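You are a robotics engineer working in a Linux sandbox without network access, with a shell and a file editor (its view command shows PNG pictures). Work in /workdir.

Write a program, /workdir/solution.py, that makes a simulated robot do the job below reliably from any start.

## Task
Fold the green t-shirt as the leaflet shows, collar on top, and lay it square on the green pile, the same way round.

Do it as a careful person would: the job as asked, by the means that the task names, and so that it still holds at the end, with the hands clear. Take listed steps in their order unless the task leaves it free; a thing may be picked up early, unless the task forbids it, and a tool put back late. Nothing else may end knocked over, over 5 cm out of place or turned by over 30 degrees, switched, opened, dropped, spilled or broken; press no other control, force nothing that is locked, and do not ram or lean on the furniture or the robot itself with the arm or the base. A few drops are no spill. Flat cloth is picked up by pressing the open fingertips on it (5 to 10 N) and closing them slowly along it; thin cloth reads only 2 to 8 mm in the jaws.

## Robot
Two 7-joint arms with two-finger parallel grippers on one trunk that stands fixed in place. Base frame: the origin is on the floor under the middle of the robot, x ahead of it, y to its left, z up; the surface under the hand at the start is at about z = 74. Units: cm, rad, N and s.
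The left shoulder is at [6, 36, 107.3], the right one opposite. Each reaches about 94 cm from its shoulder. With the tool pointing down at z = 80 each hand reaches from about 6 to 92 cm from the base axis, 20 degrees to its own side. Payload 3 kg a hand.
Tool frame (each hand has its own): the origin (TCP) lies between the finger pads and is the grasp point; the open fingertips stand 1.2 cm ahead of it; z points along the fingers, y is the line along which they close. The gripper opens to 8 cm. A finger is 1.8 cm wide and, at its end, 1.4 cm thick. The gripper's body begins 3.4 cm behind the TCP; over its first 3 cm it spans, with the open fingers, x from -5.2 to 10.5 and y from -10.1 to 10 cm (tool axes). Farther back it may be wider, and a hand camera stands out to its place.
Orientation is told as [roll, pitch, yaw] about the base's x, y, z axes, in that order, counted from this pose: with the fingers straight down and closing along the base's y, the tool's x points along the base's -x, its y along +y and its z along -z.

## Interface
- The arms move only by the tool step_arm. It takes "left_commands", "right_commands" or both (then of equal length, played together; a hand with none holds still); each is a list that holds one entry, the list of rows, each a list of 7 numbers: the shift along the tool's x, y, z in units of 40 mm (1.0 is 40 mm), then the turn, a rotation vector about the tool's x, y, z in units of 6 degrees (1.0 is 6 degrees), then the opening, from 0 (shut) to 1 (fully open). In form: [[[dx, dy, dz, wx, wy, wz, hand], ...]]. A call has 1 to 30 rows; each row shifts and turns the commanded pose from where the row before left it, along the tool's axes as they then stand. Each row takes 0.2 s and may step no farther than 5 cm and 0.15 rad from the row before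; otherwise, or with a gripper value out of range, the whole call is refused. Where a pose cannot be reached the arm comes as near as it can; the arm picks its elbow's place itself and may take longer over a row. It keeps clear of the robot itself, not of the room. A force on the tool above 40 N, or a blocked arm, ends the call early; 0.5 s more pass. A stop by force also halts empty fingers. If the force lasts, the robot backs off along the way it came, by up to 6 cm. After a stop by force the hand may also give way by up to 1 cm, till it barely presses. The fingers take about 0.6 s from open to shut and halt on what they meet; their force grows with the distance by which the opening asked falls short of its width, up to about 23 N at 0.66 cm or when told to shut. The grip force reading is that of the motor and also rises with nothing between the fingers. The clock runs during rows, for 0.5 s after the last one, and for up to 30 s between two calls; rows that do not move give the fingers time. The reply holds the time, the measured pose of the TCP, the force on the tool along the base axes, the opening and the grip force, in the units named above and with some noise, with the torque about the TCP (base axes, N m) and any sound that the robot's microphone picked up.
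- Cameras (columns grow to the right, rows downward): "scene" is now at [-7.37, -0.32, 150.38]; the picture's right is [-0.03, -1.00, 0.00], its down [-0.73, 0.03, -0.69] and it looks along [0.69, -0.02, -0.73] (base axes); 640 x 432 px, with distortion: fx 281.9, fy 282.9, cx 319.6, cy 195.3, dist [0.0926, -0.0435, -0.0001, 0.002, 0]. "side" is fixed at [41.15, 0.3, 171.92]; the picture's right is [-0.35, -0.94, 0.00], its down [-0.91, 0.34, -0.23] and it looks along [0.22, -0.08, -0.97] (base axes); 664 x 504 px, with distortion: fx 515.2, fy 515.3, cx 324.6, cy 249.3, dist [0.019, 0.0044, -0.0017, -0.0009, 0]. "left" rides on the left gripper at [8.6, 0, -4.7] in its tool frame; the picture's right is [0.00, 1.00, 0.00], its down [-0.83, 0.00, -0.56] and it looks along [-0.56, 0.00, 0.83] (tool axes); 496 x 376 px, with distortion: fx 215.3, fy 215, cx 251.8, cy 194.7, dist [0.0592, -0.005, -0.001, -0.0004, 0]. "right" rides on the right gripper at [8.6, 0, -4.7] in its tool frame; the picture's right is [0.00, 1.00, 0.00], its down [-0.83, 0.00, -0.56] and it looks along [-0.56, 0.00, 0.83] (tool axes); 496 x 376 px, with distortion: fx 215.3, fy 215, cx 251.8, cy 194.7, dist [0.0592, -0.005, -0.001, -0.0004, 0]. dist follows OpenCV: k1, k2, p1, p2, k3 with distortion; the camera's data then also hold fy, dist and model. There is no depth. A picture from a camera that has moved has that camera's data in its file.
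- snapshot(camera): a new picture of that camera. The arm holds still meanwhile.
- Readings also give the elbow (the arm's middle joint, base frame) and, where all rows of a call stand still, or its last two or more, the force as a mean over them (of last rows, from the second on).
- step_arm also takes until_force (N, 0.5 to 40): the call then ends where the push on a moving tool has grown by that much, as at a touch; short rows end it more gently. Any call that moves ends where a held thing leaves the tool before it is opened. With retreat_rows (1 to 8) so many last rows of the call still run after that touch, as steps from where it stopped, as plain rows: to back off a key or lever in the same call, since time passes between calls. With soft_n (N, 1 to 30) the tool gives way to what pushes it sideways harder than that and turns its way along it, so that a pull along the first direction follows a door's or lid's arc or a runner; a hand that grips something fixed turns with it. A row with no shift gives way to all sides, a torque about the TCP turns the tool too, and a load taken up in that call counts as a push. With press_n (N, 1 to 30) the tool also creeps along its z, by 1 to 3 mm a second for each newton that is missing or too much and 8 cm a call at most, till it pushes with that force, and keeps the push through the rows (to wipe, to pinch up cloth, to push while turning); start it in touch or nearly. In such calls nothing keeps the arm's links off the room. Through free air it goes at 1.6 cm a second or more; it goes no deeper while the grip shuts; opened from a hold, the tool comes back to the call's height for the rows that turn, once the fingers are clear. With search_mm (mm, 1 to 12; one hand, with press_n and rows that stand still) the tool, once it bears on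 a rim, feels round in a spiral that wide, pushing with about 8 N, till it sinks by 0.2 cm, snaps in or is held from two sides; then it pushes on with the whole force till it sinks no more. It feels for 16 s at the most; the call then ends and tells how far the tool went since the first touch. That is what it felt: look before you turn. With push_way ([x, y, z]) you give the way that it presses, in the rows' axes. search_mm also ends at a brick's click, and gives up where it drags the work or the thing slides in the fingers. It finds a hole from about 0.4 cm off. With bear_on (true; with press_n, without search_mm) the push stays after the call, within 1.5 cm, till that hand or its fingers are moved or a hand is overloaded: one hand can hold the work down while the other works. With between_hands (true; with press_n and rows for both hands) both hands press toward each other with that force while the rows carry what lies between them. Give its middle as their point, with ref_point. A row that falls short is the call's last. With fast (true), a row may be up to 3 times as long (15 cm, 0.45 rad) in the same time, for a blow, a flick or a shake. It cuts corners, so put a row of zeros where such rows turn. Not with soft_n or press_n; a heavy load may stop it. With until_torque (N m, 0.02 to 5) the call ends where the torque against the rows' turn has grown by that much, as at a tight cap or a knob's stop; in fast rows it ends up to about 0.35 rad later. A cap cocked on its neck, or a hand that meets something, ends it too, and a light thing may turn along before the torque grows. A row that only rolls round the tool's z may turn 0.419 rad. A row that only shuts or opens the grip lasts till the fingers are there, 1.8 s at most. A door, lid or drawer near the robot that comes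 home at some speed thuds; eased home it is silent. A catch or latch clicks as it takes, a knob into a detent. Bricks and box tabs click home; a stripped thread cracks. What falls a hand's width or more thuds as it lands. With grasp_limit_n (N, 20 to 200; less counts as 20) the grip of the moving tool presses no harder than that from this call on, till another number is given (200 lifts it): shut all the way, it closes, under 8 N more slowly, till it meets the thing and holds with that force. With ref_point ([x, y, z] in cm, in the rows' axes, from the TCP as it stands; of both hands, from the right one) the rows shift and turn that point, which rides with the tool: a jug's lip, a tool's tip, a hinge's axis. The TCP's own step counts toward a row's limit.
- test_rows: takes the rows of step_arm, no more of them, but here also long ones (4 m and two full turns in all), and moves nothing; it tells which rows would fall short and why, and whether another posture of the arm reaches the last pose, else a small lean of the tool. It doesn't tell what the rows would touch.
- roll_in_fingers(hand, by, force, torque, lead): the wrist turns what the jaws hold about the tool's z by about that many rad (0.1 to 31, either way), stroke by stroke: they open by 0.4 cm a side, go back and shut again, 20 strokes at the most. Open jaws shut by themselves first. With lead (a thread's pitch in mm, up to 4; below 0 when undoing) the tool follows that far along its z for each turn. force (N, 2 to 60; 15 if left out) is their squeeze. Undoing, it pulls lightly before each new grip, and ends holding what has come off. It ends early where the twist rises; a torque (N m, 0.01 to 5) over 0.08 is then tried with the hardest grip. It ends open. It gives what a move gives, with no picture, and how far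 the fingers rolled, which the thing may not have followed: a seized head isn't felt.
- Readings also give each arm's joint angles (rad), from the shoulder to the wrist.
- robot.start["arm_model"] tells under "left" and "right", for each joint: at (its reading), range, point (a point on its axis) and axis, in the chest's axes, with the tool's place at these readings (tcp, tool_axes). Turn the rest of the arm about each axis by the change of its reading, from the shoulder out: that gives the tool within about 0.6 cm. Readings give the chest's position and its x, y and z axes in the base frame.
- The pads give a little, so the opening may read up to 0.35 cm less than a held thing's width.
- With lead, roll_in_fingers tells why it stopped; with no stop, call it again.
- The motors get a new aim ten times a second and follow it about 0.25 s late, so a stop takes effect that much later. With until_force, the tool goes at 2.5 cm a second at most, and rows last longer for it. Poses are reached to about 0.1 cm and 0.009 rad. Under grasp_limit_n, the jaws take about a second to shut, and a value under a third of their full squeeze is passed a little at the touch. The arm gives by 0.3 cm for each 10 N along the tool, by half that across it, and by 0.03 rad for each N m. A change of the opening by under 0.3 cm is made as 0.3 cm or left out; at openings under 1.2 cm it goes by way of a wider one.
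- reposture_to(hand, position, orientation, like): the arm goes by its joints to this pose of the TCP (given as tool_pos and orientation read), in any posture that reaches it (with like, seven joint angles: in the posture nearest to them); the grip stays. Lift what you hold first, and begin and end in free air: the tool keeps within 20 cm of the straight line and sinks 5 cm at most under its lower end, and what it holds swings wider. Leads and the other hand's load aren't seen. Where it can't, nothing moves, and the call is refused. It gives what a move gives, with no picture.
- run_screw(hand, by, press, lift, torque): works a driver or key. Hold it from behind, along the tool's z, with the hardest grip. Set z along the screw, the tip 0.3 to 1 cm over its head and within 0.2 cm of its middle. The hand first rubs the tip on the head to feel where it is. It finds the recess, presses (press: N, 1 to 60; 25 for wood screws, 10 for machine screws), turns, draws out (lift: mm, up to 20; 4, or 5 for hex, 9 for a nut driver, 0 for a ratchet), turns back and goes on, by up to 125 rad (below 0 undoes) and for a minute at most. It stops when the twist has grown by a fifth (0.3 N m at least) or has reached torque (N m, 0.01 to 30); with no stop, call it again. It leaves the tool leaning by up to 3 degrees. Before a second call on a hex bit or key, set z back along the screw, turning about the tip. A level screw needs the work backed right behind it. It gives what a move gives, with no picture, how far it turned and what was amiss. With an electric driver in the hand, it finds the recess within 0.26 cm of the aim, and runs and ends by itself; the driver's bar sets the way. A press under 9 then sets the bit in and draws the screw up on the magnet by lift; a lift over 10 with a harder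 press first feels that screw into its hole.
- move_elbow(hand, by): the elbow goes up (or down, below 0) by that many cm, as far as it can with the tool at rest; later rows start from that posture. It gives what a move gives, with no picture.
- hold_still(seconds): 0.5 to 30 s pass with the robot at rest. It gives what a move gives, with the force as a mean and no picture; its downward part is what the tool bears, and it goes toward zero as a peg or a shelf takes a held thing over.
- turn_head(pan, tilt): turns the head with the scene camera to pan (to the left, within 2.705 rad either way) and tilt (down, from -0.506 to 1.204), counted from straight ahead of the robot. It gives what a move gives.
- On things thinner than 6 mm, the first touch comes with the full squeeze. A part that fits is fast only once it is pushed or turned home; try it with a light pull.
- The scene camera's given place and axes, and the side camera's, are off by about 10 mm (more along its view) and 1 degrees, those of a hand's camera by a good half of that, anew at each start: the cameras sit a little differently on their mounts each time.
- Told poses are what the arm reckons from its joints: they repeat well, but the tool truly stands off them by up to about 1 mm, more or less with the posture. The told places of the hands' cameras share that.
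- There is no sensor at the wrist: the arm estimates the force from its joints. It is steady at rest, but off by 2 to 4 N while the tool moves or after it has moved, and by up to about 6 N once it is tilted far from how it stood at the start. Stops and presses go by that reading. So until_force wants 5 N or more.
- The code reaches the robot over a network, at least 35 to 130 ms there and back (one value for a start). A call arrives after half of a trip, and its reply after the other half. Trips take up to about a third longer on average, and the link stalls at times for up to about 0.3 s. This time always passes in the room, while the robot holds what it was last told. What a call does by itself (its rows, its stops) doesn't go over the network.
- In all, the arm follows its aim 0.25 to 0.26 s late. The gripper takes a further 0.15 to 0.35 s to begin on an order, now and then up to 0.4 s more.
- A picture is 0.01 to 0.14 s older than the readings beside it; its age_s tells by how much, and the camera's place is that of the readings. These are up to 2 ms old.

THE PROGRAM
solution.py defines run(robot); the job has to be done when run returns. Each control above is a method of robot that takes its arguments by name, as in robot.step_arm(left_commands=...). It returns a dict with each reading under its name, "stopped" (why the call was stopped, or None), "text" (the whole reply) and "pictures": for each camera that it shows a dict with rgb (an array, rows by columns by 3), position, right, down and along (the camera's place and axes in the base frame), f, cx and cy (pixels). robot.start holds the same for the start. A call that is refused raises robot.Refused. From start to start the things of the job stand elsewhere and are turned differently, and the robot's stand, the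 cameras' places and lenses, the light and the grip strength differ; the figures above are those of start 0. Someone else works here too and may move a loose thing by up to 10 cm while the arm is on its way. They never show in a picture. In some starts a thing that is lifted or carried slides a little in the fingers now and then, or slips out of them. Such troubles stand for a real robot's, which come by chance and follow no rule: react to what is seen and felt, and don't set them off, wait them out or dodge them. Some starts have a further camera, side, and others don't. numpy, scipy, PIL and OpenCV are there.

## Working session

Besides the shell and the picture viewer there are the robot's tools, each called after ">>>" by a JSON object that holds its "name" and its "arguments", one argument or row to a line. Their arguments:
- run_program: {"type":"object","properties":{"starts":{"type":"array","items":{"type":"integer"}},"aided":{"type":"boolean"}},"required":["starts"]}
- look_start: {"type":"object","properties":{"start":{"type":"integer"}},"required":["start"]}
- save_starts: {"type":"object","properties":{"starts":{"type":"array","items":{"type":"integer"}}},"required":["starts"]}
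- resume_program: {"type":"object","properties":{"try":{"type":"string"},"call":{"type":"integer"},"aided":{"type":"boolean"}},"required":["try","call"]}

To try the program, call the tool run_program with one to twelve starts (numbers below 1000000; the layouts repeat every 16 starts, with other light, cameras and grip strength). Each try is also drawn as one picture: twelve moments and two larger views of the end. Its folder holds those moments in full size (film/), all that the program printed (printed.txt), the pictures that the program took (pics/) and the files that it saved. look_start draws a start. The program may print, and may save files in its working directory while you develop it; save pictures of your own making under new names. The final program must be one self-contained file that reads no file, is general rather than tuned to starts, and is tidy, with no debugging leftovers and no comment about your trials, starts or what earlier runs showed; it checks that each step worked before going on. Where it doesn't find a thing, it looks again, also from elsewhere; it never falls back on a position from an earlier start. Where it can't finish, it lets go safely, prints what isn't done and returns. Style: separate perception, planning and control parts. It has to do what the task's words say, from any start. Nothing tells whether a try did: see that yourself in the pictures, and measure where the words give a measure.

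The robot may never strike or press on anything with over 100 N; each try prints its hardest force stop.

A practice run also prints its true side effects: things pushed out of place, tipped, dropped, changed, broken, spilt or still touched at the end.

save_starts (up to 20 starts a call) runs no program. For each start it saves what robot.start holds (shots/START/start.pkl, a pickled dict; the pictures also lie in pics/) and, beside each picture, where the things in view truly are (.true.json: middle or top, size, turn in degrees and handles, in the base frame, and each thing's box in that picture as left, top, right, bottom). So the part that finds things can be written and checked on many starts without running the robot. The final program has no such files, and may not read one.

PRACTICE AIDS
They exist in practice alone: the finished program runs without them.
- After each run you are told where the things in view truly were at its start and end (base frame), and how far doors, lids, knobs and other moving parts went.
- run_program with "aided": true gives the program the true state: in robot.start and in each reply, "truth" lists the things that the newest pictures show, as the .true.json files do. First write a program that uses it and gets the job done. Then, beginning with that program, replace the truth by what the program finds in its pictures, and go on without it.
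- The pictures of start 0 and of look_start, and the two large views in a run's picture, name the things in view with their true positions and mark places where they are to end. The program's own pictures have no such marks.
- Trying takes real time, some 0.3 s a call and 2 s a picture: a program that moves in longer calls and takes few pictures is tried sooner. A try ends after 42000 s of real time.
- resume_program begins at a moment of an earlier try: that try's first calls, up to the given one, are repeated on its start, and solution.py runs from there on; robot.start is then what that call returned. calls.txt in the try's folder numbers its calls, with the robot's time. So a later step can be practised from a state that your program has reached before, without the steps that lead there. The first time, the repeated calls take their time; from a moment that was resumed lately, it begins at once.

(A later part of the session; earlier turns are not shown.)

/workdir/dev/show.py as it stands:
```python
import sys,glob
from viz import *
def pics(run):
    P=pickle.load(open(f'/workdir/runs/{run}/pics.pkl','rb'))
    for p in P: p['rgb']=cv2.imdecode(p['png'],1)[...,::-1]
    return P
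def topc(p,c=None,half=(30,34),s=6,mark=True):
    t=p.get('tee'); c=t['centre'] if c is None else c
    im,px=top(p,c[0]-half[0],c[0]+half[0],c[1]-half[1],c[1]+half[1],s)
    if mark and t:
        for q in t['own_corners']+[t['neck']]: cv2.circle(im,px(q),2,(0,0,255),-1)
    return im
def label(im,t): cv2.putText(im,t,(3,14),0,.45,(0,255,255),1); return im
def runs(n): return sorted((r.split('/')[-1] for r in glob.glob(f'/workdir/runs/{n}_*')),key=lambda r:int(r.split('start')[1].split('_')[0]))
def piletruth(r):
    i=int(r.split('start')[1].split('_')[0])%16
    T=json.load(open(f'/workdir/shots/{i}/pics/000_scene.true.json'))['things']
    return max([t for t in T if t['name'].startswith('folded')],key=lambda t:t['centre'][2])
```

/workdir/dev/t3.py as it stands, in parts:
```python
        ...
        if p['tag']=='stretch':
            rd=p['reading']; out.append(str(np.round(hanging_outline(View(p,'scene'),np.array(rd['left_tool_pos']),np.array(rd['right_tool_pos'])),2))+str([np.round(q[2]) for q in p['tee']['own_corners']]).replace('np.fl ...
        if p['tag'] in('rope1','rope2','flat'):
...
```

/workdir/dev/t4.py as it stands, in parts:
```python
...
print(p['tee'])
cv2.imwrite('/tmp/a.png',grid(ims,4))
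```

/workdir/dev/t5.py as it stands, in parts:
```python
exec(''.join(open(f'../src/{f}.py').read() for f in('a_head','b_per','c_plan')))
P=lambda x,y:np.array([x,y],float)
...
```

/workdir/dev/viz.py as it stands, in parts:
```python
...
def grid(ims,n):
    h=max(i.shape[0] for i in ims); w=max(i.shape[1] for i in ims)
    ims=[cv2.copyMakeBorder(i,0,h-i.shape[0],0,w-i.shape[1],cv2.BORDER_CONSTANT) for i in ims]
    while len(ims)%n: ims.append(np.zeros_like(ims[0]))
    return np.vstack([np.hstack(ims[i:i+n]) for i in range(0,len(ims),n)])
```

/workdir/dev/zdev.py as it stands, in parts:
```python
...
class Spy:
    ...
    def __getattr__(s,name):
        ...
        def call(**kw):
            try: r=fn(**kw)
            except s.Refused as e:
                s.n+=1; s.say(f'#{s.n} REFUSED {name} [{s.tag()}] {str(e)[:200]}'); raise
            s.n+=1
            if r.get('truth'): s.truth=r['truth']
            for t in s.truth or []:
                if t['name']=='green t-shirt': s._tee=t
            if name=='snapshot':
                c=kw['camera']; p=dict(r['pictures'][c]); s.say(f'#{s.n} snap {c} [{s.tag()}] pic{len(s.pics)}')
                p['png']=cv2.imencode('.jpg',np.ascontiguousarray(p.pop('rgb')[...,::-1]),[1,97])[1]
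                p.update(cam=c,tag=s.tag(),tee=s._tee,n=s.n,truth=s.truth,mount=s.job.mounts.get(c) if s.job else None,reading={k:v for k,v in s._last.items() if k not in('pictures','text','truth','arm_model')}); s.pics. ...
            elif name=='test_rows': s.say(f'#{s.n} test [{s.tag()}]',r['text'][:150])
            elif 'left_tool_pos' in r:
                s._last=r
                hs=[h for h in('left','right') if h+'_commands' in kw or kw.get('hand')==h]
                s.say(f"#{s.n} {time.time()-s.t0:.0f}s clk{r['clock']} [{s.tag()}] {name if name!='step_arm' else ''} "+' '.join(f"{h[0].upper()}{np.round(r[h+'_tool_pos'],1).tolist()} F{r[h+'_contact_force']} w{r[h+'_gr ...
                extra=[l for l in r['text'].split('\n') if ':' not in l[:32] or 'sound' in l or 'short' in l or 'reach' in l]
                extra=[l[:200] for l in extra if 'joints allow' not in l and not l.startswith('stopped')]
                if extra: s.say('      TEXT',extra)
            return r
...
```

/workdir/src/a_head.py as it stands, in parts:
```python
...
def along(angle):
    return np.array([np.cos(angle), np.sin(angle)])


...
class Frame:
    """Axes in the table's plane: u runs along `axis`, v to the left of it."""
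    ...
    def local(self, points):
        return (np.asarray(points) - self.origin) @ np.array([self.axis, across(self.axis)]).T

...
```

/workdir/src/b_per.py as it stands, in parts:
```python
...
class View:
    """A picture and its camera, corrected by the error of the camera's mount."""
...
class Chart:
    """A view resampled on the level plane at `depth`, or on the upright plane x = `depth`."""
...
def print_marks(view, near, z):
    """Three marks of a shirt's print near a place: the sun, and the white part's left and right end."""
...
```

```bash
cd /workdir/dev
cat > sm.py <<'E'
import sys,re
from show import runs
def short(l):
    l=l.strip()
    m=re.match(r'#(\d+) \S+ clk(\S+) \[(\S*)\].*STOP (.*)',l)
    if m:
        if 'as much as was asked' in m[4]: return None
        return f"#{m[1]} STOP[{m[3].split('/')[-1]}] {'40N' if '40 N' in m[4] else m[4][15:75]}"
    if l.startswith('!!'): return l[:60]
    if l.startswith('TEXT'):
        m=re.search(r'(left|right) hand out.*\(row \d+: ([^;]*); short by ([\d.]+)',l); return f"short {m[1][0]} {m[2][-18:]} {m[3]}" if m else l[:80]
    if 'hanging_outline' in l: return 'hang'+l.split('outline')[1].replace("'",'').replace('True','T').replace('False','F').replace(' ','')
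    if '>> shape' in l and len(sys.argv)>2: return '\n   '+l[15:].replace('  ',' ')
    if '>> is_smooth' in l: return 'sm'+l.split()[-1][0]
    if 'EXC' in l or 'Error' in l or 'REFUSED' in l: return l[:200]
    if '>> lay_out' in l: return l[11:].replace("'",'').replace('.0','')
for r in runs(sys.argv[1]):
    if len(sys.argv)>2 and sys.argv[2]!='a' and r.split('start')[1] not in sys.argv[2:]: continue
    print(r[4:],' | '.join(filter(None,map(short,open(f'../runs/{r}/log.txt')))))
E
python3 sm.py 016 a
cat > vp.py <<'E'
"""vp.py RUN start[,start] tagregex [cols] -> top views of the program's pictures"""
import sys,re
from show import *
exec(''.join(open(f'../src/{f}.py').read() for f in('a_head','b_per','c_plan')))
ims=[]
for r in runs(sys.argv[1]):
    if sys.argv[2]!='a' and r.split('start')[1] not in sys.argv[2].split(','): continue
    for k,p in enumerate(pics(r)):
        if not re.search(sys.argv[3],p['tag']+' '+p['cam']): continue
        t=p['tee']; v=View(p,p['cam'],p['mount']); c=np.array(t['centre'][:2]); cell=float(sys.argv[5]) if len(sys.argv)>5 else .25
        H=(28,30) if cell>.12 else (17,17)
        if 'stretch' in p['tag']:
            rd=p['reading']; x=rd['left_tool_pos'][0]; y=(rd['left_tool_pos'][1]+rd['right_tool_pos'][1])/2
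            ch=Chart(v,(y-30,70),(y+30,126),x,cell,True); im=np.ascontiguousarray(ch.rgb.transpose(1,0,2)[::-1,::-1,::-1].astype(np.uint8)); px=lambda q:(int((y+30-q[1])/cell),int((126-q[2])/cell))
        else:
            ch=Chart(v,c-H,c+H,74.6 if t['centre'][2]<78.5 else 79.5,cell); im=np.ascontiguousarray(ch.rgb[::-1,::-1,::-1].astype(np.uint8)); px=lambda q:(int((c[1]+H[1]-q[1])/cell),int((c[0]+H[0]-q[0])/cell))
        for j,q in enumerate(t['own_corners']+[t['neck']]): cv2.putText(im,'0123n'[j],(px(q)[0]-4,px(q)[1]+4),0,.42,(255,0,255),1)
        ims.append(label(im,f"s{r.split('start')[1]} #{p['n']} {p['tag'].split('/')[-1 if 'see_' not in p['tag'].split('/')[-1] else -2][:12]}"))
cv2.imwrite('/tmp/a.png',grid(ims,int(sys.argv[4]) if len(sys.argv)>4 else 8))
E
python3 vp.py 016 0,4,10,14 'check_stack' 4 .08
```

```text
start0 #4 STOP[feel_top] 40N | [[69, 10], [48.5, -24.7]] | hang[T,34.17,0.25] | short l t the robot's body 2.3 | short l t the robot's body 4.3 | 
   o[60.8 10.4] a4.2 w31.4 l32.7 sc0.21 sk-0.01 out[[31.5, 24.4], [29.9, -23.5]] | 
   o[69.5 9.4] a0.1 w31.8 l39.3 sc0.24 sk-0.01 out[[30.3, 19.9], [33.1, -22.0]] | smF | 
   o[69.5 9.3] a-0.6 w31.8 l39.0 sc0.24 sk-0.02 out[[30.2, 20.3], [33.0, -21.5]] | 
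   o[69.5 10. ] a-1.3 w31.7 l40.3 sc0.10 sk-0.01 out[[31.8, 21.1], [31.1, -21.6]] | smF | 
   o[69.5 9.9] a-1.4 w31.7 l40.3 sc0.10 sk-0.02 out[[31.8, 21.1], [31.2, -21.6]] | 
   o[69.5 9.6] a-2.0 w31.6 l43.9 sc0.14 sk-0.03 out[[32.7, 24.4], [29.3, -20.0]] | smT | 
   o[70. 12.2] a-2.5 w25.0 l43.9 sc0.14 sk-0.03 out[[31.9, 12.4], [29.4, -16.9]] | 
   o[70.1 9.1] a-2.2 w17.5 l44.3 sc0.18 sk-0.02 out[[31.8, 8.5], [32.4, -8.5]] | 
   o[49.4 9.7] a-2.3 w17.8 l22.2 sc0.22 sk-0.01 out[[16.0, 8.8], [16.0, -8.3]] | short l meet the other arm 1.3
start1 [[74, 10], [64.7, -20.4]] | hang[F,26.99,0.33] | hang[F,27.37,0.3] | hang[F,27.78,0.28] | hang[F,22.84,0.67] | hang[F,26.54,0.71] | #148 STOP[stretch] 28 (left hand): the held thing left the tool; the commanded  | !! TROUBLE the cloth is not between the fingers
start2 #4 STOP[feel_top] 40N | [[66, 0], [53.5, -33]] | hang[F,17.13,0.45] | hang[F,29.39,0.36] | hang[F,29.42,0.29] | hang[F,22.68,0.74] | hang[F,23.78,0.72] | hang[F,23.39,0.74] | hang[F,24.25,0.42] | hang[F,23.59,0.43] | hang[F,25.8,0.43] | !! TROUBLE an end of the shirt cannot be picked up
start3 #4 STOP[feel_top] 40N | !! TROUBLE the print on the pile was not seen often enough | !! TROUBLE the print on the pile was not seen often enough
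start4 #4 STOP[feel_top] 40N | [[62, 2], [45.6, -33.3]] | hang[T,35.93,0.23] | 
   o[61.3 2.5] a0.7 w31.9 l32.8 sc0.27 sk0.01 out[[31.0, 25.5], [31.2, -25.0]] | 
   o[62.3 1.9] a0.0 w31.4 l35.7 sc0.17 sk0.00 out[[34.2, 20.7], [33.4, -22.3]] | smT | 
   o[62.3 4.6] a0.2 w24.4 l37.3 sc0.26 sk-0.02 out[[26.5, 11.8], [33.6, -19.0]] | 
   o[62.4 2.5] a1.4 w17.9 l37.5 sc0.27 sk-0.01 out[[26.8, 8.6], [27.8, -8.9]] | 
   o[40.7 1.6] a-1.5 w18.4 l18.4 sc0.25 sk-0.07 out[[11.2, 8.9], [12.3, -9.1]] | short r s at the shoulder) 2.2 | short r s at the shoulder) 2.5 | #120 STOP[push_pile] 40N | !! TROUBLE a move was cut short (stopped in row 6 (right han
start5 #4 STOP[feel_top] 40N | [[61, 0], [41.3, -41]] | hang[F,27.02,0.32] | hang[F,26.55,0.36] | hang[F,28.18,0.33] | hang[F,23.43,0.65] | hang[F,27.77,0.71] | hang[F,24.55,0.34] | hang[F,26.9,0.31] | hang[F,27.56,0.31] | hang[F,25.03,0.71] | !! TROUBLE the shirt does not come to lie smooth and face do | !! TROUBLE the pile does not go where it is pushed
start7 #4 STOP[feel_top] 40N | [[66, 2], [56, -30.7]] | hang[T,32.82,0.49] | 
   o[59.7 3. ] a-2.5 w31.6 l32.6 sc0.21 sk-0.05 out[[29.5, 25.0], [30.7, -22.9]] | 
   o[66.5 1.7] a-1.7 w31.4 l42.1 sc0.10 sk-0.03 out[[34.3, 23.0], [34.6, -19.0]] | smF | 
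   o[66.5 1.8] a-1.4 w31.4 l42.1 sc0.11 sk-0.02 out[[34.5, 22.8], [34.5, -19.1]] | 
   o[67.5 1.7] a-1.0 w31.6 l43.1 sc0.19 sk-0.04 out[[34.2, 22.4], [34.5, -19.6]] | smT | 
   o[67.3 4.1] a-2.3 w24.6 l42.1 sc0.93 sk0.03 out[[31.4, 12.0], [34.8, -15.8]] | 
   o[68.  1.3] a-3.1 w17.4 l43.1 sc0.21 sk-0.08 out[[32.2, 8.8], [31.7, -8.1]] | 
   o[47.6 1.9] a-4.5 w18.2 l22.6 sc0.23 sk-0.01 out[[16.1, 9.3], [16.1, -8.4]] | #118 STOP[pinch] 3 (left hand): the arm was blocked (arm near the other arm); | !! TROUBLE a move was cut short (stopped in row 3 (left hand
start8 #4 STOP[feel_top] 40N | [[56, 0], [44.8, -35.5]] | hang[F,24.9,0.38] | hang[F,27.25,0.32] | hang[F,27.4,0.33] | #105 STOP[stretch] 28 (right hand): the held thing left the tool; the commanded | !! TROUBLE the cloth is not between the fingers
start10 #4 STOP[feel_top] 40N | [[73, 8], [56.5, -26.7]] | hang[F,21.79,0.22] | hang[F,23.4,0.22] | hang[F,21.83,0.28] | hang[F,20.01,0.64] | hang[F,20.95,0.71] | hang[F,24.23,0.65] | hang[T,31.71,0.31] | 
   o[66.1 11.9] a6.6 w32.1 l31.7 sc0.12 sk0.02 out[[31.7, 24.5], [26.0, -25.6]] | 
   o[73.9 7.7] a-1.3 w31.8 l39.0 sc0.15 sk-0.02 out[[34.0, 23.9], [32.7, -20.4]] | smF | 
   o[73.9 7.6] a-1.4 w32.0 l39.0 sc0.19 sk-0.02 out[[34.0, 23.9], [32.7, -20.3]] | 
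   o[73.9 7.4] a-1.7 w31.8 l44.2 sc0.10 sk-0.03 out[[33.5, 24.4], [31.9, -20.6]] | smT | 
   o[74.5 9.9] a-2.9 w25.0 l44.5 sc0.18 sk-0.05 out[[32.3, 12.3], [32.1, -17.4]] | 
   o[74.6 7. ] a-2.6 w17.6 l44.4 sc0.25 sk-0.08 out[[32.4, 8.8], [32.7, -8.6]] | 
   o[75.7 7.1] a-1.8 w17.4 l44.8 sc0.25 sk-0.09 out[[32.3, 9.0], [32.4, -8.5]] | 
   o[55.7 7.5] a-2.3 w18.0 l23.6 sc0.20 sk-0.00 out[[16.6, 9.0], [17.0, -8.7]] | #235 STOP[push_pile] 40N | !! TROUBLE a move was cut short (stopped in row 8 (right han
start11 #4 STOP[feel_top] 40N | [[59, 2], [46.1, -31.4]] | hang[T,31.78,0.45] | 
   o[56.8 3.4] a-10.4 w31.9 l31.5 sc0.14 sk0.01 out[[23.7, 21.5], [30.6, -25.3]] | 
   o[60.  1.5] a0.5 w31.9 l43.6 sc0.16 sk0.00 out[[31.9, 20.0], [29.9, -20.6]] | smT | 
   o[60.4 4.1] a-1.1 w24.2 l43.8 sc1.36 sk-0.01 out[[32.8, 11.9], [29.9, -16.8]] | 
   o[60.7 2.1] a1.1 w17.6 l44.4 sc0.19 sk-0.01 out[[32.8, 8.3], [33.8, -9.5]] | 
   o[40.1 0.9] a-2.8 w18.0 l22.7 sc0.21 sk-0.04 out[[16.4, 9.3], [16.0, -8.9]] | #113 STOP[pinch] 8 (left hand): the arm was blocked (arm near the other arm); | !! TROUBLE a move was cut short (stopped in row 8 (left hand
start13 #4 STOP[feel_top] 40N | [[56, 0], [42.5, -40.7]] | hang[T,32.5,0.28] | 
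   o[55.5 1.4] a9.4 w32.0 l30.5 sc0.28 sk-0.01 out[[28.9, 25.2], [25.9, -20.4]] | #61 STOP[pinch] 40N | !! TROUBLE a move was cut short (stopped in row 4 (right han
start14 [[72, 10], [67.7, -24.5]] | hang[T,31.34,0.26] | 
   o[66.9 12.4] a0.2 w31.7 l32.9 sc0.16 sk0.02 out[[30.6, 24.3], [30.2, -24.1]] | 
   o[72.6 9.6] a1.0 w31.1 l43.1 sc0.34 sk0.00 out[[34.4, 20.0], [31.9, -24.0]] | smT | 
   o[73.5 11.7] a-0.9 w24.6 l43.0 sc0.18 sk-0.05 out[[31.7, 11.8], [32.7, -20.5]] | 
   o[74. 10.4] a3.0 w17.1 l43.9 sc0.16 sk-0.04 out[[29.6, 7.6], [32.0, -8.7]] | 
   o[54.1 9.2] a3.0 w17.8 l22.5 sc0.16 sk-0.02 out[[16.1, 8.4], [16.2, -8.9]] | short l meet the other arm 1.2 | #129 STOP[push_pile] 40N | !! TROUBLE a move was cut short (stopped in row 10 (right ha
```

View /tmp/a.png

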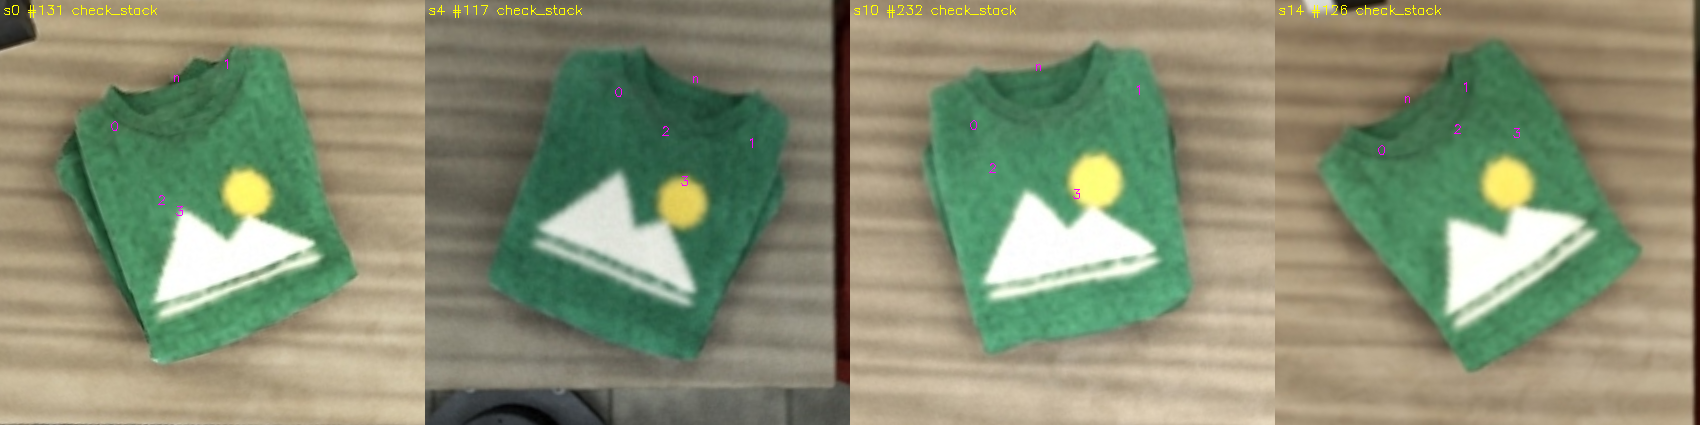

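```bash
cd /workdir/dev; python3 - <<'E'
s=open('vp.py').read()
s=s.replace("        t=p['tee']; v=","        if len(sys.argv)>6 and p['n']>int(sys.argv[6]): continue\n        t=p['tee']; v=")
open('vp.py','w').write(s)
E
python3 vp.py 016 1,2,5,8,10 'take_end|stretch' 8 .25 100
```

```text
(no output)
```

View /tmp/a.png

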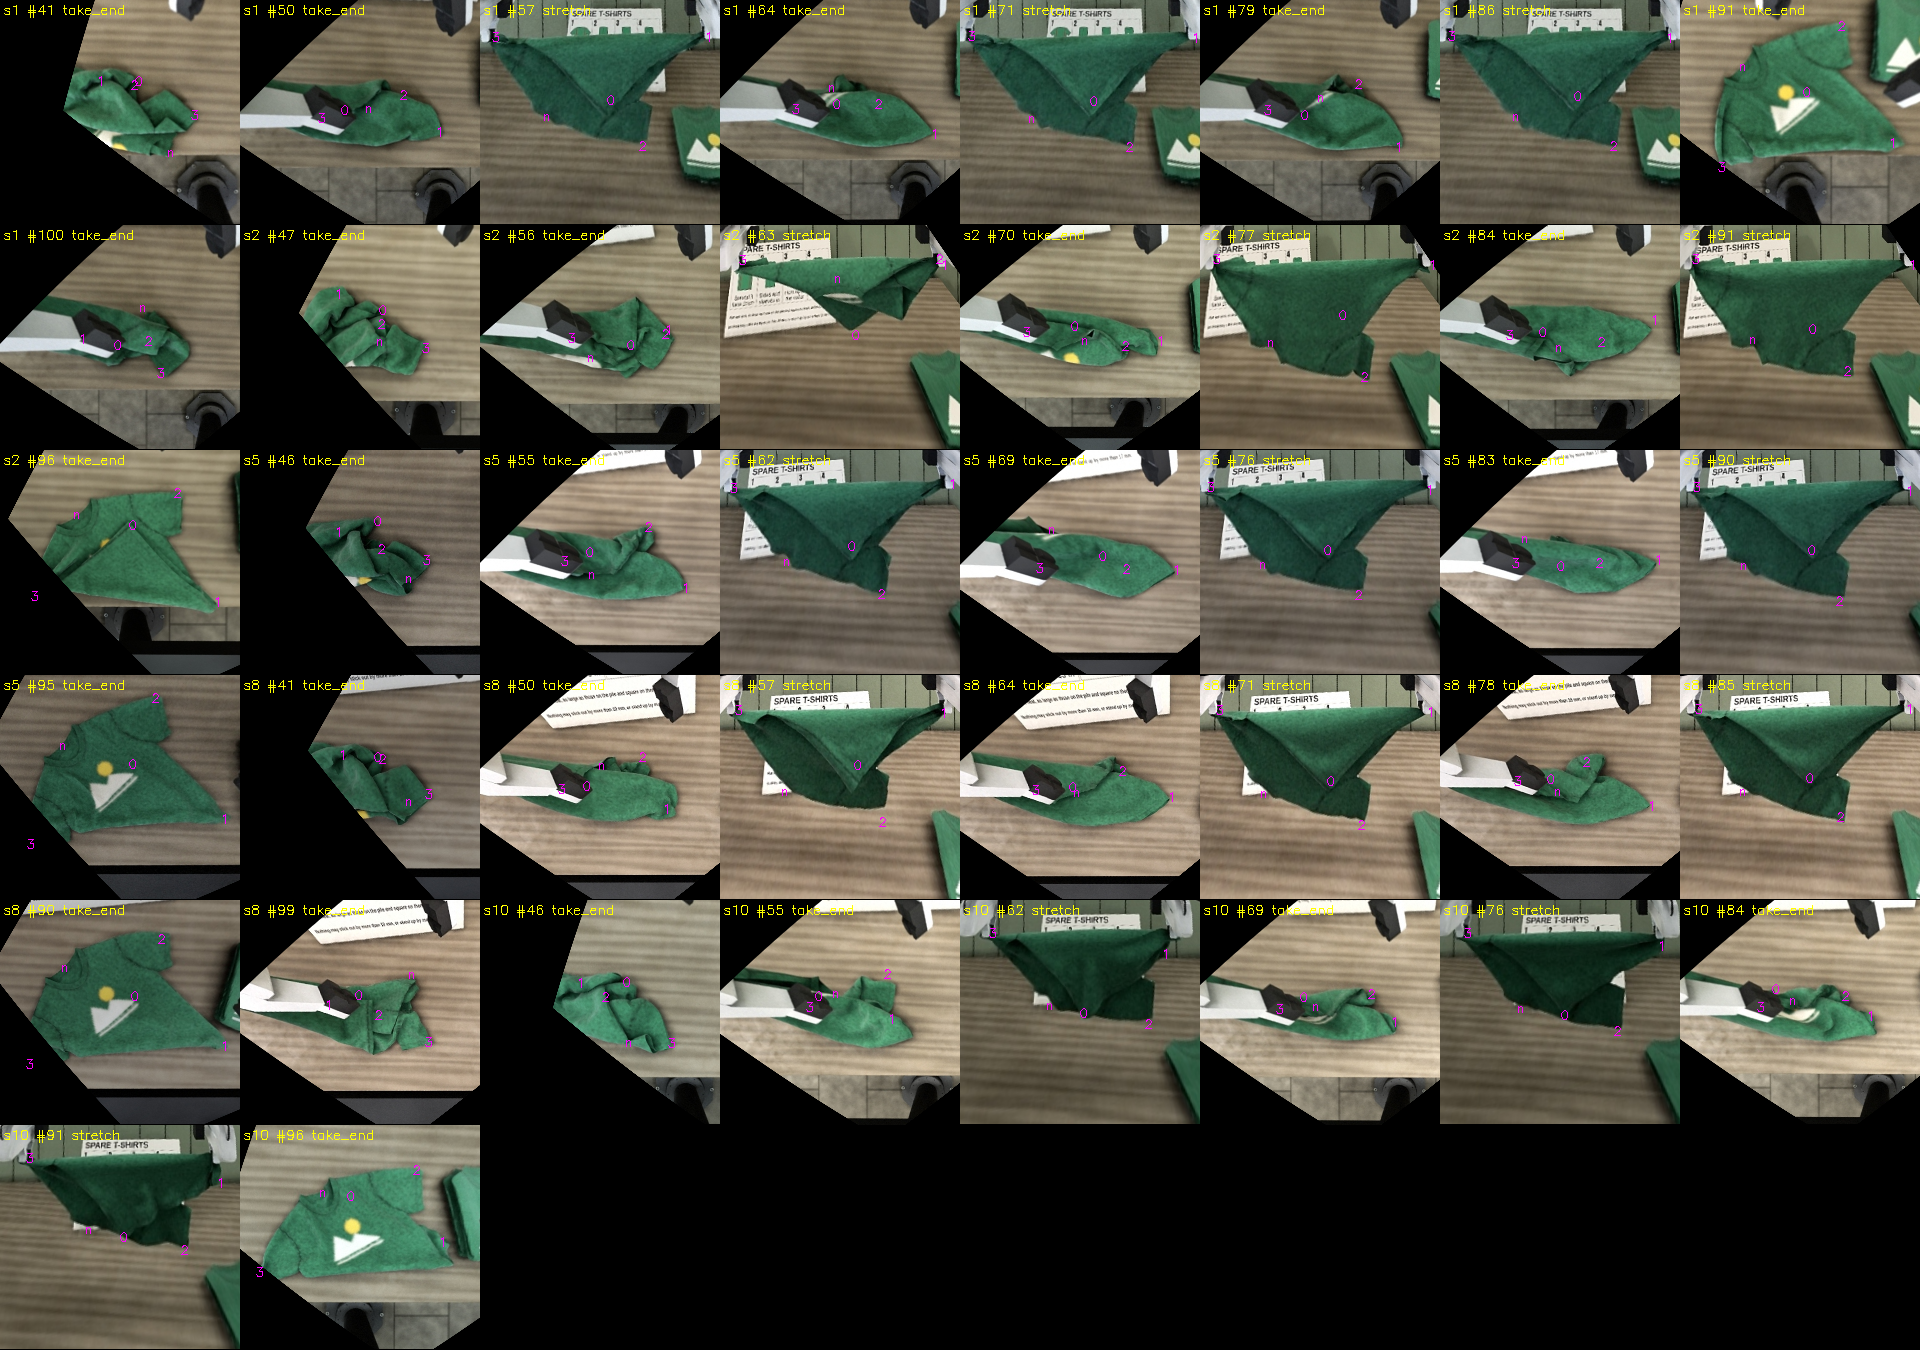

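```bash
cd /workdir/dev; python3 vp.py 016 0,4,7,10,11,13,14 'see_spread|see_packet' 8 .25
```

```text
(no output)
```

View /tmp/a.png

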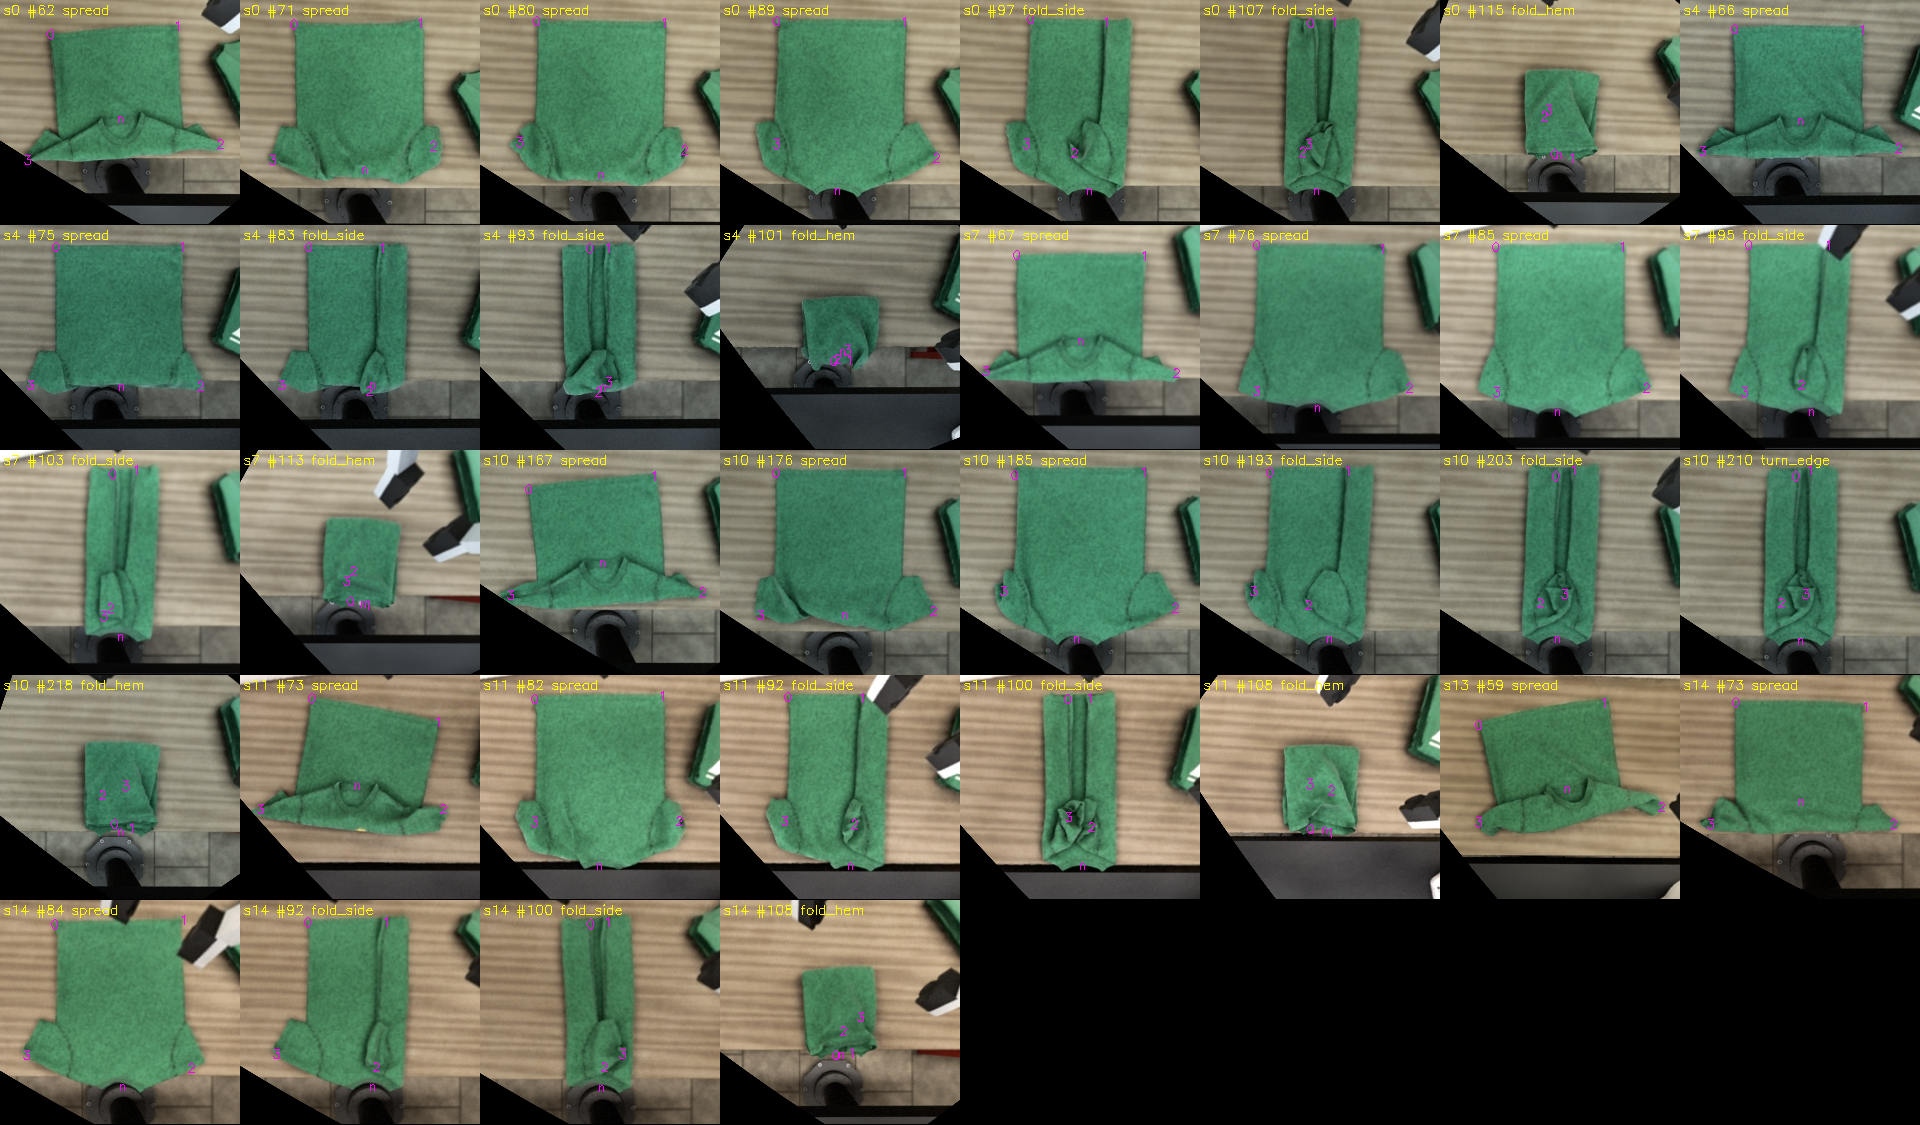

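```bash
cd /workdir/dev; cat > ev.py <<'E'
"""final stack against the truth"""
import sys
from show import *
exec(''.join(open(f'../src/{f}.py').read() for f in('a_head',)))
for r in runs(sys.argv[1]):
    P=pics(r)
    for p in P:
        if not any(k in p['tag'] for k in('check_stack','see_packet','see_stack')) and p is not P[-1]: continue
        t=p['tee']
        if t is None: continue
        if t['centre'][2]<78:
            if 'see_packet' in p['tag']:
                c=np.array(t['corners']); d=[round(float(np.linalg.norm(c[i,:2]-c[(i+1)%4,:2])),1) for i in range(4)]; print(r[4:],'  packet',d,'top',round(t['top_z']-74,1))
            continue
        pl=None
        for q in P[:P.index(p)+1] if False else P:
            f=[x for x in q['truth'] or [] if x['name'].startswith('folded')]
            if f: pl=max(f,key=lambda x:x['centre'][2])
            if q is p: break
        F=Frame(pl['centre'][:2],along(np.radians(pl['yaw']+90)))
        c=F.local(np.array(t['corners'])[:,:2]); c=c[np.argsort(np.arctan2(c[:,1],c[:,0]))]
        print(r[4:],p['tag'][-11:],'corners',c.round(1).tolist(),'top',round(t['top_z']-78.2,1),'neck',F.local(t['neck'][:2]).round(1),'hem',F.local(np.array(t['own_corners'])[:2,:2]).round(1).tolist(),'pile moved',(F.origin-piletruth(r)['centre'][:2]).round(1),pl['yaw']-piletruth(r)['yaw'])
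E
python3 ev.py 016; python3 -c "
from show import *
print(piletruth('016_start0'))"; grep -A14 "turn_over/pinch" ../runs/016_start7/log.txt | sed -E 's/ F\[[^]]*\]//g' | cut -c1-230 | head -5;  grep -A3 "turn_over/pinch" ../runs/016_start11/log.txt | sed -E 's/ F\[[^]]*\]//g' | cut -c1-230 | head -3; grep "turn_over" ../runs/016_start0/log.txt | sed -E 's/ F\[[^]]*\]//g' | cut -c1-200
```

```text
start0   packet [16.1, 18.1, 17.3, 20.2] top 4.6
start0 check_stack corners [[-11.5, -8.2], [8.0, -9.1], [10.1, 5.8], [-11.1, 8.7]] top 3.4 neck [ 8.9 -2.2] hem [[7.6, 3.9], [8.1, -6.3]] pile moved [0. 0.] 0.0
start0  corners [[-11.5, -8.2], [8.0, -9.1], [10.1, 5.8], [-11.1, 8.7]] top 3.4 neck [ 8.9 -2.2] hem [[7.6, 3.9], [8.1, -6.3]] pile moved [0. 0.] 0.0
start4   packet [16.3, 13.5, 17.2, 17.4] top 4.1
start4 check_stack corners [[-10.5, -8.4], [10.5, -8.1], [9.1, 9.7], [-10.9, 8.9]] top 3.6 neck [10.4 -0. ] hem [[7.1, 5.2], [7.2, -6.1]] pile moved [ -2.9 -30.5] -4.0
start4  corners [[-10.6, -8.5], [10.6, -8.2], [9.2, 9.6], [-10.9, 8.8]] top 3.6 neck [10.6 -0.1] hem [[7.1, 5.1], [7.3, -6.3]] pile moved [ -2.6 -27.8] -2.0
start7   packet [17.4, 19.3, 17.3, 19.3] top 4.3
start10   packet [16.7, 19.5, 17.1, 20.2] top 4.0
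start10 check_stack corners [[-9.4, -8.2], [10.1, -8.8], [10.7, 8.9], [-10.5, 8.6]] top 3.4 neck [10.8 -0.1] hem [[7.3, 6.0], [7.3, -7.5]] pile moved [ 2.1 -9.4] -3.0
start10  corners [[-9.8, -8.1], [10.2, -8.6], [10.6, 9.0], [-10.6, 8.6]] top 3.4 neck [11.   0.2] hem [[7.3, 6.0], [7.3, -7.4]] pile moved [ 0.8 -4.8] -1.0
start11   packet [20.2, 16.3, 19.1, 17.3] top 4.9
start14   packet [20.3, 15.0, 19.6, 17.1] top 4.2
start14 check_stack corners [[-10.8, -8.2], [9.3, -8.4], [9.1, 9.2], [-11.3, 8.1]] top 3.4 neck [9.6 0.3] hem [[7.4, 4.3], [7.8, -4.0]] pile moved [  7.4 -24.3] 1.0
start14  corners [[-10.8, -8.2], [9.5, -8.0], [9.1, 9.4], [-11.4, 8.2]] top 3.4 neck [9.7 0.6] hem [[7.4, 4.3], [7.8, -3.9]] pile moved [  3.8 -16.2] 4.0
{'name': 'folded green t-shirt', 'centre': [48.6, -24.8, 77.1], 'size': [18.9, 22.9, 2.1], 'yaw': -64.0, 'tilt': 0, 'foot_top_z': [76.1, 78.2], 'box': [354, 194, 436, 257]}
#117 3592s clk214.2 [turn_over/pinch]  L[46.7,9.0,78.6] w4.59 q[0.4,0.4,0.2,2.4,0.6,0.2,-1.7] R[45.6,-4.9,78.7] w4.63 q[0.4,0.4,0.3,2.4,0.4,0.1,-1.3]
#118 3626s clk215.3 [turn_over/pinch]  L[46.8,9.0,77.9] w4.59 q[0.4,0.4,0.2,2.4,0.6,0.2,-1.7] R[45.7,-5.0,77.9] w4.63 q[0.4,0.5,0.3,2.4,0.4,0.1,-1.3] STOP stopped in row 3 (left hand): the arm was blocked (arm near the other arm);
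   !! TROUBLE a move was cut short (stopped in row 3 (left hand): the arm was blocked (arm near the other arm); the commanded pose is now the measured one)
fold_and_stack: a move was cut short (stopped in row 3 (left hand): the arm was blocked (arm near the other arm); the commanded pose is now the measured one)
#119 3678s clk216.5 [set_down/let_go]  L[46.8,9.0,78.0] w2.99 q[0.4,0.4,0.2,2.4,0.6,0.2,-1.7] R[45.7,-4.9,77.9] w3.04 q[0.4,0.5,0.3,2.4,0.4,0.1,-1.3]
#113 4048s clk215.5 [turn_over/pinch]  L[38.8,9.0,80.9] w4.59 q[0.1,0.3,0.6,2.7,0.4,0.1,-1.4] R[39.0,-7.0,80.6] w4.59 q[0.5,0.3,0.3,2.6,0.8,0.1,-1.5] STOP stopped in row 8 (left hand): the arm was blocked (arm near the other arm);
   !! TROUBLE a move was cut short (stopped in row 8 (left hand): the arm was blocked (arm near the other arm); the commanded pose is now the measured one)
fold_and_stack: a move was cut short (stopped in row 8 (left hand): the arm was blocked (arm near the other arm); the commanded pose is now the measured one)
#116 3627s clk217.4 [turn_over/check_pile/see_pile/fly]  L[42.1,53.9,108.1] w8.0 q[-0.5,-0.5,0.0,2.5,0.0,1.1,-0.2] R[45.4,-25.5,104.8] w8.0 q[-0.4,-0.3,0.7,2.3,0.1,1.3,-0.1]
#117 snap right [turn_over/check_pile/see_pile] pic23
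#118 3634s clk219.7 [turn_over/fly]  R[42.0,-54.0,107.9] w8.0 q[-0.8,-0.5,0.3,2.5,0.1,1.1,-0.3]
#119 3680s clk222.8 [turn_over/pinch]  L[48.2,16.8,78.8] w4.6 q[0.2,0.4,0.2,2.5,0.6,0.2,-1.8] R[47.1,2.7,78.3] w4.6 q[0.3,0.6,0.4,2.2,-0.2,0.2,-0.7]
#120 3745s clk224.1 [turn_over/pinch]  L[48.2,16.8,76.1] w4.62 q[0.2,0.5,0.3,2.5,0.6,0.2,-1.8] R[47.2,2.8,75.9] w4.62 q[0.3,0.7,0.4,2.2,-0.2,0.2,-0.7]
#121 3870s clk225.8 [turn_over/pinch]  L[48.3,16.8,76.2] w0.72 q[0.2,0.5,0.3,2.5,0.6,0.2,-1.8] R[47.2,2.8,75.9] w0.86 q[0.3,0.7,0.4,2.2,-0.2,0.2,-0.7]
#122 3997s clk228.2 [turn_over]  L[37.6,17.2,106.1] w0.7 q[0.2,-0.6,0.3,2.7,0.4,1.0,-1.4] R[36.8,3.2,105.8] w0.83 q[0.1,-0.3,0.8,2.4,0.5,0.9,-1.0]
#123 4071s clk230.7 [turn_over]  L[57.8,-12.2,104.8] w0.67 q[0.3,0.4,0.5,1.7,-0.1,0.9,-0.3] R[63.9,-24.7,104.4] w0.82 q[-0.2,0.2,0.4,1.9,0.2,1.2,-2.0]
#124 4093s clk231.5 [turn_over]  L[57.8,-12.2,104.8] w0.67 q[0.3,0.4,0.5,1.7,-0.1,0.9,-0.3] R[64.0,-24.7,104.4] w0.82 q[-0.2,0.2,0.4,1.9,0.2,1.2,-2.0]
#125 4246s clk234.8 [turn_over]  L[36.8,-22.7,80.8] w0.7 q[0.8,0.7,0.3,1.9,-0.4,0.3,0.3] R[42.8,-35.3,80.6] w0.85 q[-0.3,0.2,0.3,2.7,0.4,0.4,-2.4]
#126 4334s clk236.4 [turn_over]  L[36.7,-22.7,80.6] w2.98 q[0.8,0.7,0.3,1.9,-0.4,0.3,0.3] R[42.8,-35.4,80.6] w3.04 q[-0.3,0.2,0.3,2.7,0.4,0.4,-2.4]
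#127 4375s clk238.0 [turn_over]  L[35.8,-23.2,92.6] w2.99 q[0.7,0.4,0.4,2.0,-0.3,0.5,0.2] R[41.9,-35.8,92.5] w3.05 q[-0.3,-0.3,0.3,2.7,0.4,0.8,-2.4]
```

```bash
cd /workdir/runs; for s in 4 10 14; do grep -E "put_pile_back" 016_start$s/log.txt | sed -E 's/ [0-9]+s clk/ /; s/put_pile_back.slide_pile.//' | cut -c1-170 | head -6; done; for s in 0 14 4; do grep -B1 TEXT 016_start$s/log.txt | sed -E 's/ F\[[^]]*\]//g;s/ [0-9]+s clk/ /' | grep -v TEXT | cut -c1-200; done; sed -n 1,45p 016_start3/log.txt | sed -E 's/ F\[[^]]*\]//g;s/ [0-9]+s clk/ /' | grep -v snap | cut -c1-170 | head -24; grep -A2 "lay_from_hem/pinch" 016_start13/log.txt | head -3 | cut -c1-250
```

```text
#118 test [push_pile] every row is in reach
#119 223.1 [push_pile]  R[39.8,-44.9,77.8] F[0.4,0.7,1.2] w7.97 q[-0.1,0.3,-0.3,2.7,1.3,0.8,0.3]
#120 224.9 [push_pile]  R[41.0,-40.0,76.0] F[1.0,1.7,-0.6] w7.97 q[-0.1,0.4,-0.2,2.6,1.5,0.8,0.2] STOP stopped in row 6 (right hand): the force on the tool passed its lim
put_pile_back: a move was cut short (stopped in row 6 (right hand): the force on the tool passed its limit at 40 N (the readings are from after the stop); the commanded p
#233 test [push_pile] every row is in reach
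#234 449.1 [push_pile]  R[59.0,-39.3,78.0] F[-0.1,-1.5,3.0] w8.0 q[-0.7,0.7,0.5,2.0,0.4,0.9,0.8]
#235 451.0 [push_pile]  R[57.5,-32.3,76.2] F[-0.3,-0.2,3.4] w8.0 q[-0.7,0.7,0.6,2.1,0.4,0.7,0.8] STOP stopped in row 8 (right hand): the force on the tool passed its limi
put_pile_back: a move was cut short (stopped in row 8 (right hand): the force on the tool passed its limit at 40 N (the readings are from after the stop); the commanded p
#127 test [push_pile] every row is in reach
#128 240.8 [push_pile]  R[74.6,-36.4,77.9] F[1.2,0.3,0.7] w8.01 q[-0.1,1.2,-0.1,0.9,0.5,1.6,0.7]
#129 243.3 [push_pile]  R[70.1,-25.4,76.3] F[1.2,0.2,0.9] w8.01 q[0.0,1.0,-0.0,1.3,0.6,1.3,0.6] STOP stopped in row 10 (right hand): the force on the tool passed its limi
put_pile_back: a move was cut short (stopped in row 10 (right hand): the force on the tool passed its limit at 40 N (the readings are from after the stop); the commanded 
#58 97.8 [spread/hang_by_sleeves/lay_from_top/let_go]  L[31.0,35.1,77.0] w2.95 q[-1.5,0.7,1.2,2.8,-1.2,0.8,-0.7] R[31.2,-15.1,79.2] w3.04 q[0.1,0.2,0.4,2.9,-0.6,0.1,-0.4]
#59 98.9 [spread/see_spread/fly]  L[31.0,35.1,77.0] w2.95 q[-1.5,0.7,1.2,2.8,-1.2,0.8,-0.7] R[31.2,-15.1,83.0] w3.04 q[-0.1,-0.0,0.8,2.9,0.1,0.2,-1.0]
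--
#128 240.1 [check_stack/fly]  L[36.1,-19.2,94.4] w2.99 q[0.7,0.4,0.4,2.0,-0.2,0.7,0.1] R[43.0,-32.5,94.7] w3.05 q[0.3,-0.3,-0.3,2.8,-0.0,0.7,-1.9]
#123 231.8 [check_stack/fly]  L[53.9,-22.0,94.5] w3.02 q[0.4,0.8,0.7,1.4,-0.6,1.0,0.2] R[62.8,-34.1,94.9] w2.99 q[-0.8,0.4,0.9,2.1,-0.3,0.9,-2.0]
#113 212.0 [turn_over]  L[36.6,-22.2,85.2] w2.99 q[0.3,0.8,0.8,1.9,-0.7,0.6,-0.5] R[32.3,-35.6,82.9] w3.02 q[-1.1,-0.6,1.4,3.0,1.5,0.8,-2.3]
#114 213.0 [check_stack/fly]  L[36.7,-22.2,87.4] w2.99 q[0.2,0.8,0.9,1.9,-0.6,0.6,-0.5] R[32.4,-35.5,83.2] w3.02 q[-1.1,-0.7,1.4,3.0,1.6,0.9,-2.3]
#1 2.5 [survey/find_pile/fly]  L[42.0,54.0,108.0] w8.0 q[-0.4,-0.5,-0.1,2.5,-0.0,1.1,-0.2] R[42.1,-53.9,108.1] w8.0 q[0.1,-0.5,-0.5,2.5,-0.2,1.1,-0.0]
#3 5.9 [survey/feel_top]  R[58.2,-3.5,84.0] w1.99 q[0.6,0.5,-0.0,2.0,0.0,0.6,-0.0]
#4 8.8 [survey/feel_top]  R[58.2,-3.5,79.2] w1.99 q[0.6,0.6,-0.0,2.0,0.0,0.6,-0.0] STOP stopped in row 12 (right hand): the force on the tool passed its limit at 40 N (th
#5 10.7 [survey/feel_top]  R[58.0,-3.4,93.9] w1.99 q[0.6,0.4,-0.0,2.0,0.0,0.8,-0.0]
   >> feel_top 77.98
#6 13.1 [survey/find_pile/fly]  R[42.0,-53.9,107.9] w8.0 q[0.0,-0.5,-0.5,2.5,-0.2,1.1,-0.0]
#8 15.5 [survey/fly]  R[52.0,11.8,106.0] w8.0 q[0.6,0.5,0.2,1.4,0.1,1.4,0.8]
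#10 18.2 [survey/fly]  R[62.0,-28.2,105.9] w8.0 q[0.2,-0.0,-0.1,2.2,0.3,0.9,-1.1]
#12 20.3 [survey/fly]  R[42.0,-8.2,105.9] w8.0 q[0.5,-0.2,0.2,2.4,-0.2,1.1,-1.2]
#14 23.0 [survey/fly]  R[52.0,11.5,105.9] w8.0 q[0.6,0.3,0.3,1.8,-0.3,0.9,-2.4]
#16 26.9 [survey/fly]  L[41.8,-18.4,106.0] w8.0 q[0.2,0.4,0.9,1.8,-0.6,1.0,1.2] R[41.8,-54.1,107.8] w8.0 q[-0.4,-0.5,-0.1,2.5,-0.0,1.1,-0.2]
#18 29.0 [survey/fly]  L[61.9,21.6,106.1] w8.0 q[-0.7,0.0,0.9,2.1,0.2,0.9,-1.1]
#20 31.1 [survey/fly]  L[41.8,1.5,105.9] w8.0 q[-0.3,-0.3,1.1,2.2,-0.0,1.1,-1.4]
#22 33.8 [survey/fly]  L[51.7,-18.5,105.9] w8.0 q[0.1,0.7,1.0,1.6,-0.8,1.1,-2.1]
   !! TROUBLE the print on the pile was not seen often enough
survey: the print on the pile was not seen often enough
#24 35.6 [set_down/let_go]  L[51.7,-18.5,105.9] w3.04 q[0.1,0.7,1.0,1.6,-0.8,1.1,-2.1] R[41.8,-54.0,107.8] w3.04 q[-0.4,-0.5,-0.1,2.5,-0.0,1.1,-0.2]
#25 36.9 [set_down/let_go]  L[51.7,-18.5,114.9] w3.04 q[0.1,0.6,1.1,1.4,-0.7,1.3,-2.2] R[41.8,-54.0,116.8] w3.04 q[-0.4,-0.5,-0.1,2.3,-0.0,1.3,-0.2]
#26 40.3 [set_down/fly]  L[41.8,54.0,108.0] w7.76 q[-1.4,-0.7,0.8,2.5,0.5,1.2,-0.7] R[41.9,-54.0,107.8] w7.76 q[-0.4,-0.5,-0.1,2.5,-0.0,1.1,-0.2]
#27 41.3 [survey/find_pile/fly]  L[41.8,54.0,108.0] w7.76 q[-1.4,-0.7,0.8,2.5,0.5,1.2,-0.7]
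#28 43.5 [survey/find_pile/fly] reposture_to L[42.0,54.0,108.0] w7.76 q[-0.5,-0.4,0.0,2.5,0.0,1.1,-0.2]
#30 46.2 [survey/feel_top]  R[58.0,-3.4,83.9] w1.99 q[0.2,0.6,0.4,2.0,-0.3,0.7,0.2]
#31 49.0 [survey/feel_top]  R[58.1,-3.4,79.3] w1.99 q[0.2,0.7,0.3,1.9,-0.4,0.6,0.2] STOP stopped in row 11 (right hand): the force on the tool changed by as much as was a
#32 50.9 [survey/feel_top]  R[58.2,-3.3,94.0] w1.99 q[0.1,0.4,0.4,1.9,-0.2,0.9,0.1]
#60 1498s clk90.2 [spread/lay_from_hem/pinch]  L[52.0,16.0,78.0] F[0.0,0.9,-0.6] w3.2 q[-0.0,0.5,0.4,2.3,-0.5,0.4,-0.6] R[57.1,-13.4,78.0] F[-1.7,-0.2,3.0] w3.2 q[0.2,0.6,0.2,2.2,-0.3,0.5,-1.1]
#61 1513s clk91.6 [spread/lay_from_hem/pinch]  L[52.0,16.0,76.1] F[-0.2,1.2,-1.6] w3.2 q[-0.0,0.5,0.4,2.3,-0.6,0.4,-0.6] R[57.1,-13.4,76.2] F[0.5,0.1,1.6] w3.2 q[0.2,0.6,0.2,2.1,-0.3,0.4,-1.1] STOP stopped in row 4 (right hand): the force on the tool
   !! TROUBLE a move was cut short (stopped in row 4 (right hand): the force on the tool passed its limit at 40 N (the readings are from after the stop); the commanded pose is now the measured one)
```

```bash
cd /workdir/dev; python3 - <<'E'
from show import *
exec(''.join(open(f'../src/{f}.py').read() for f in('a_head','b_per','c_plan')))
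P=pics('016_start3'); ims=[]
for p in P[:10]:
    m=print_marks(View(p,p['cam']),np.array([58.2,-3.5]),78.0)
    ims.append(label(cv2.resize(p['rgb'][...,::-1],(372,282)),p['cam']+str(m is not None)))
cv2.imwrite('/tmp/a.png',grid(ims,5))
E
```

```text
(no output)
```

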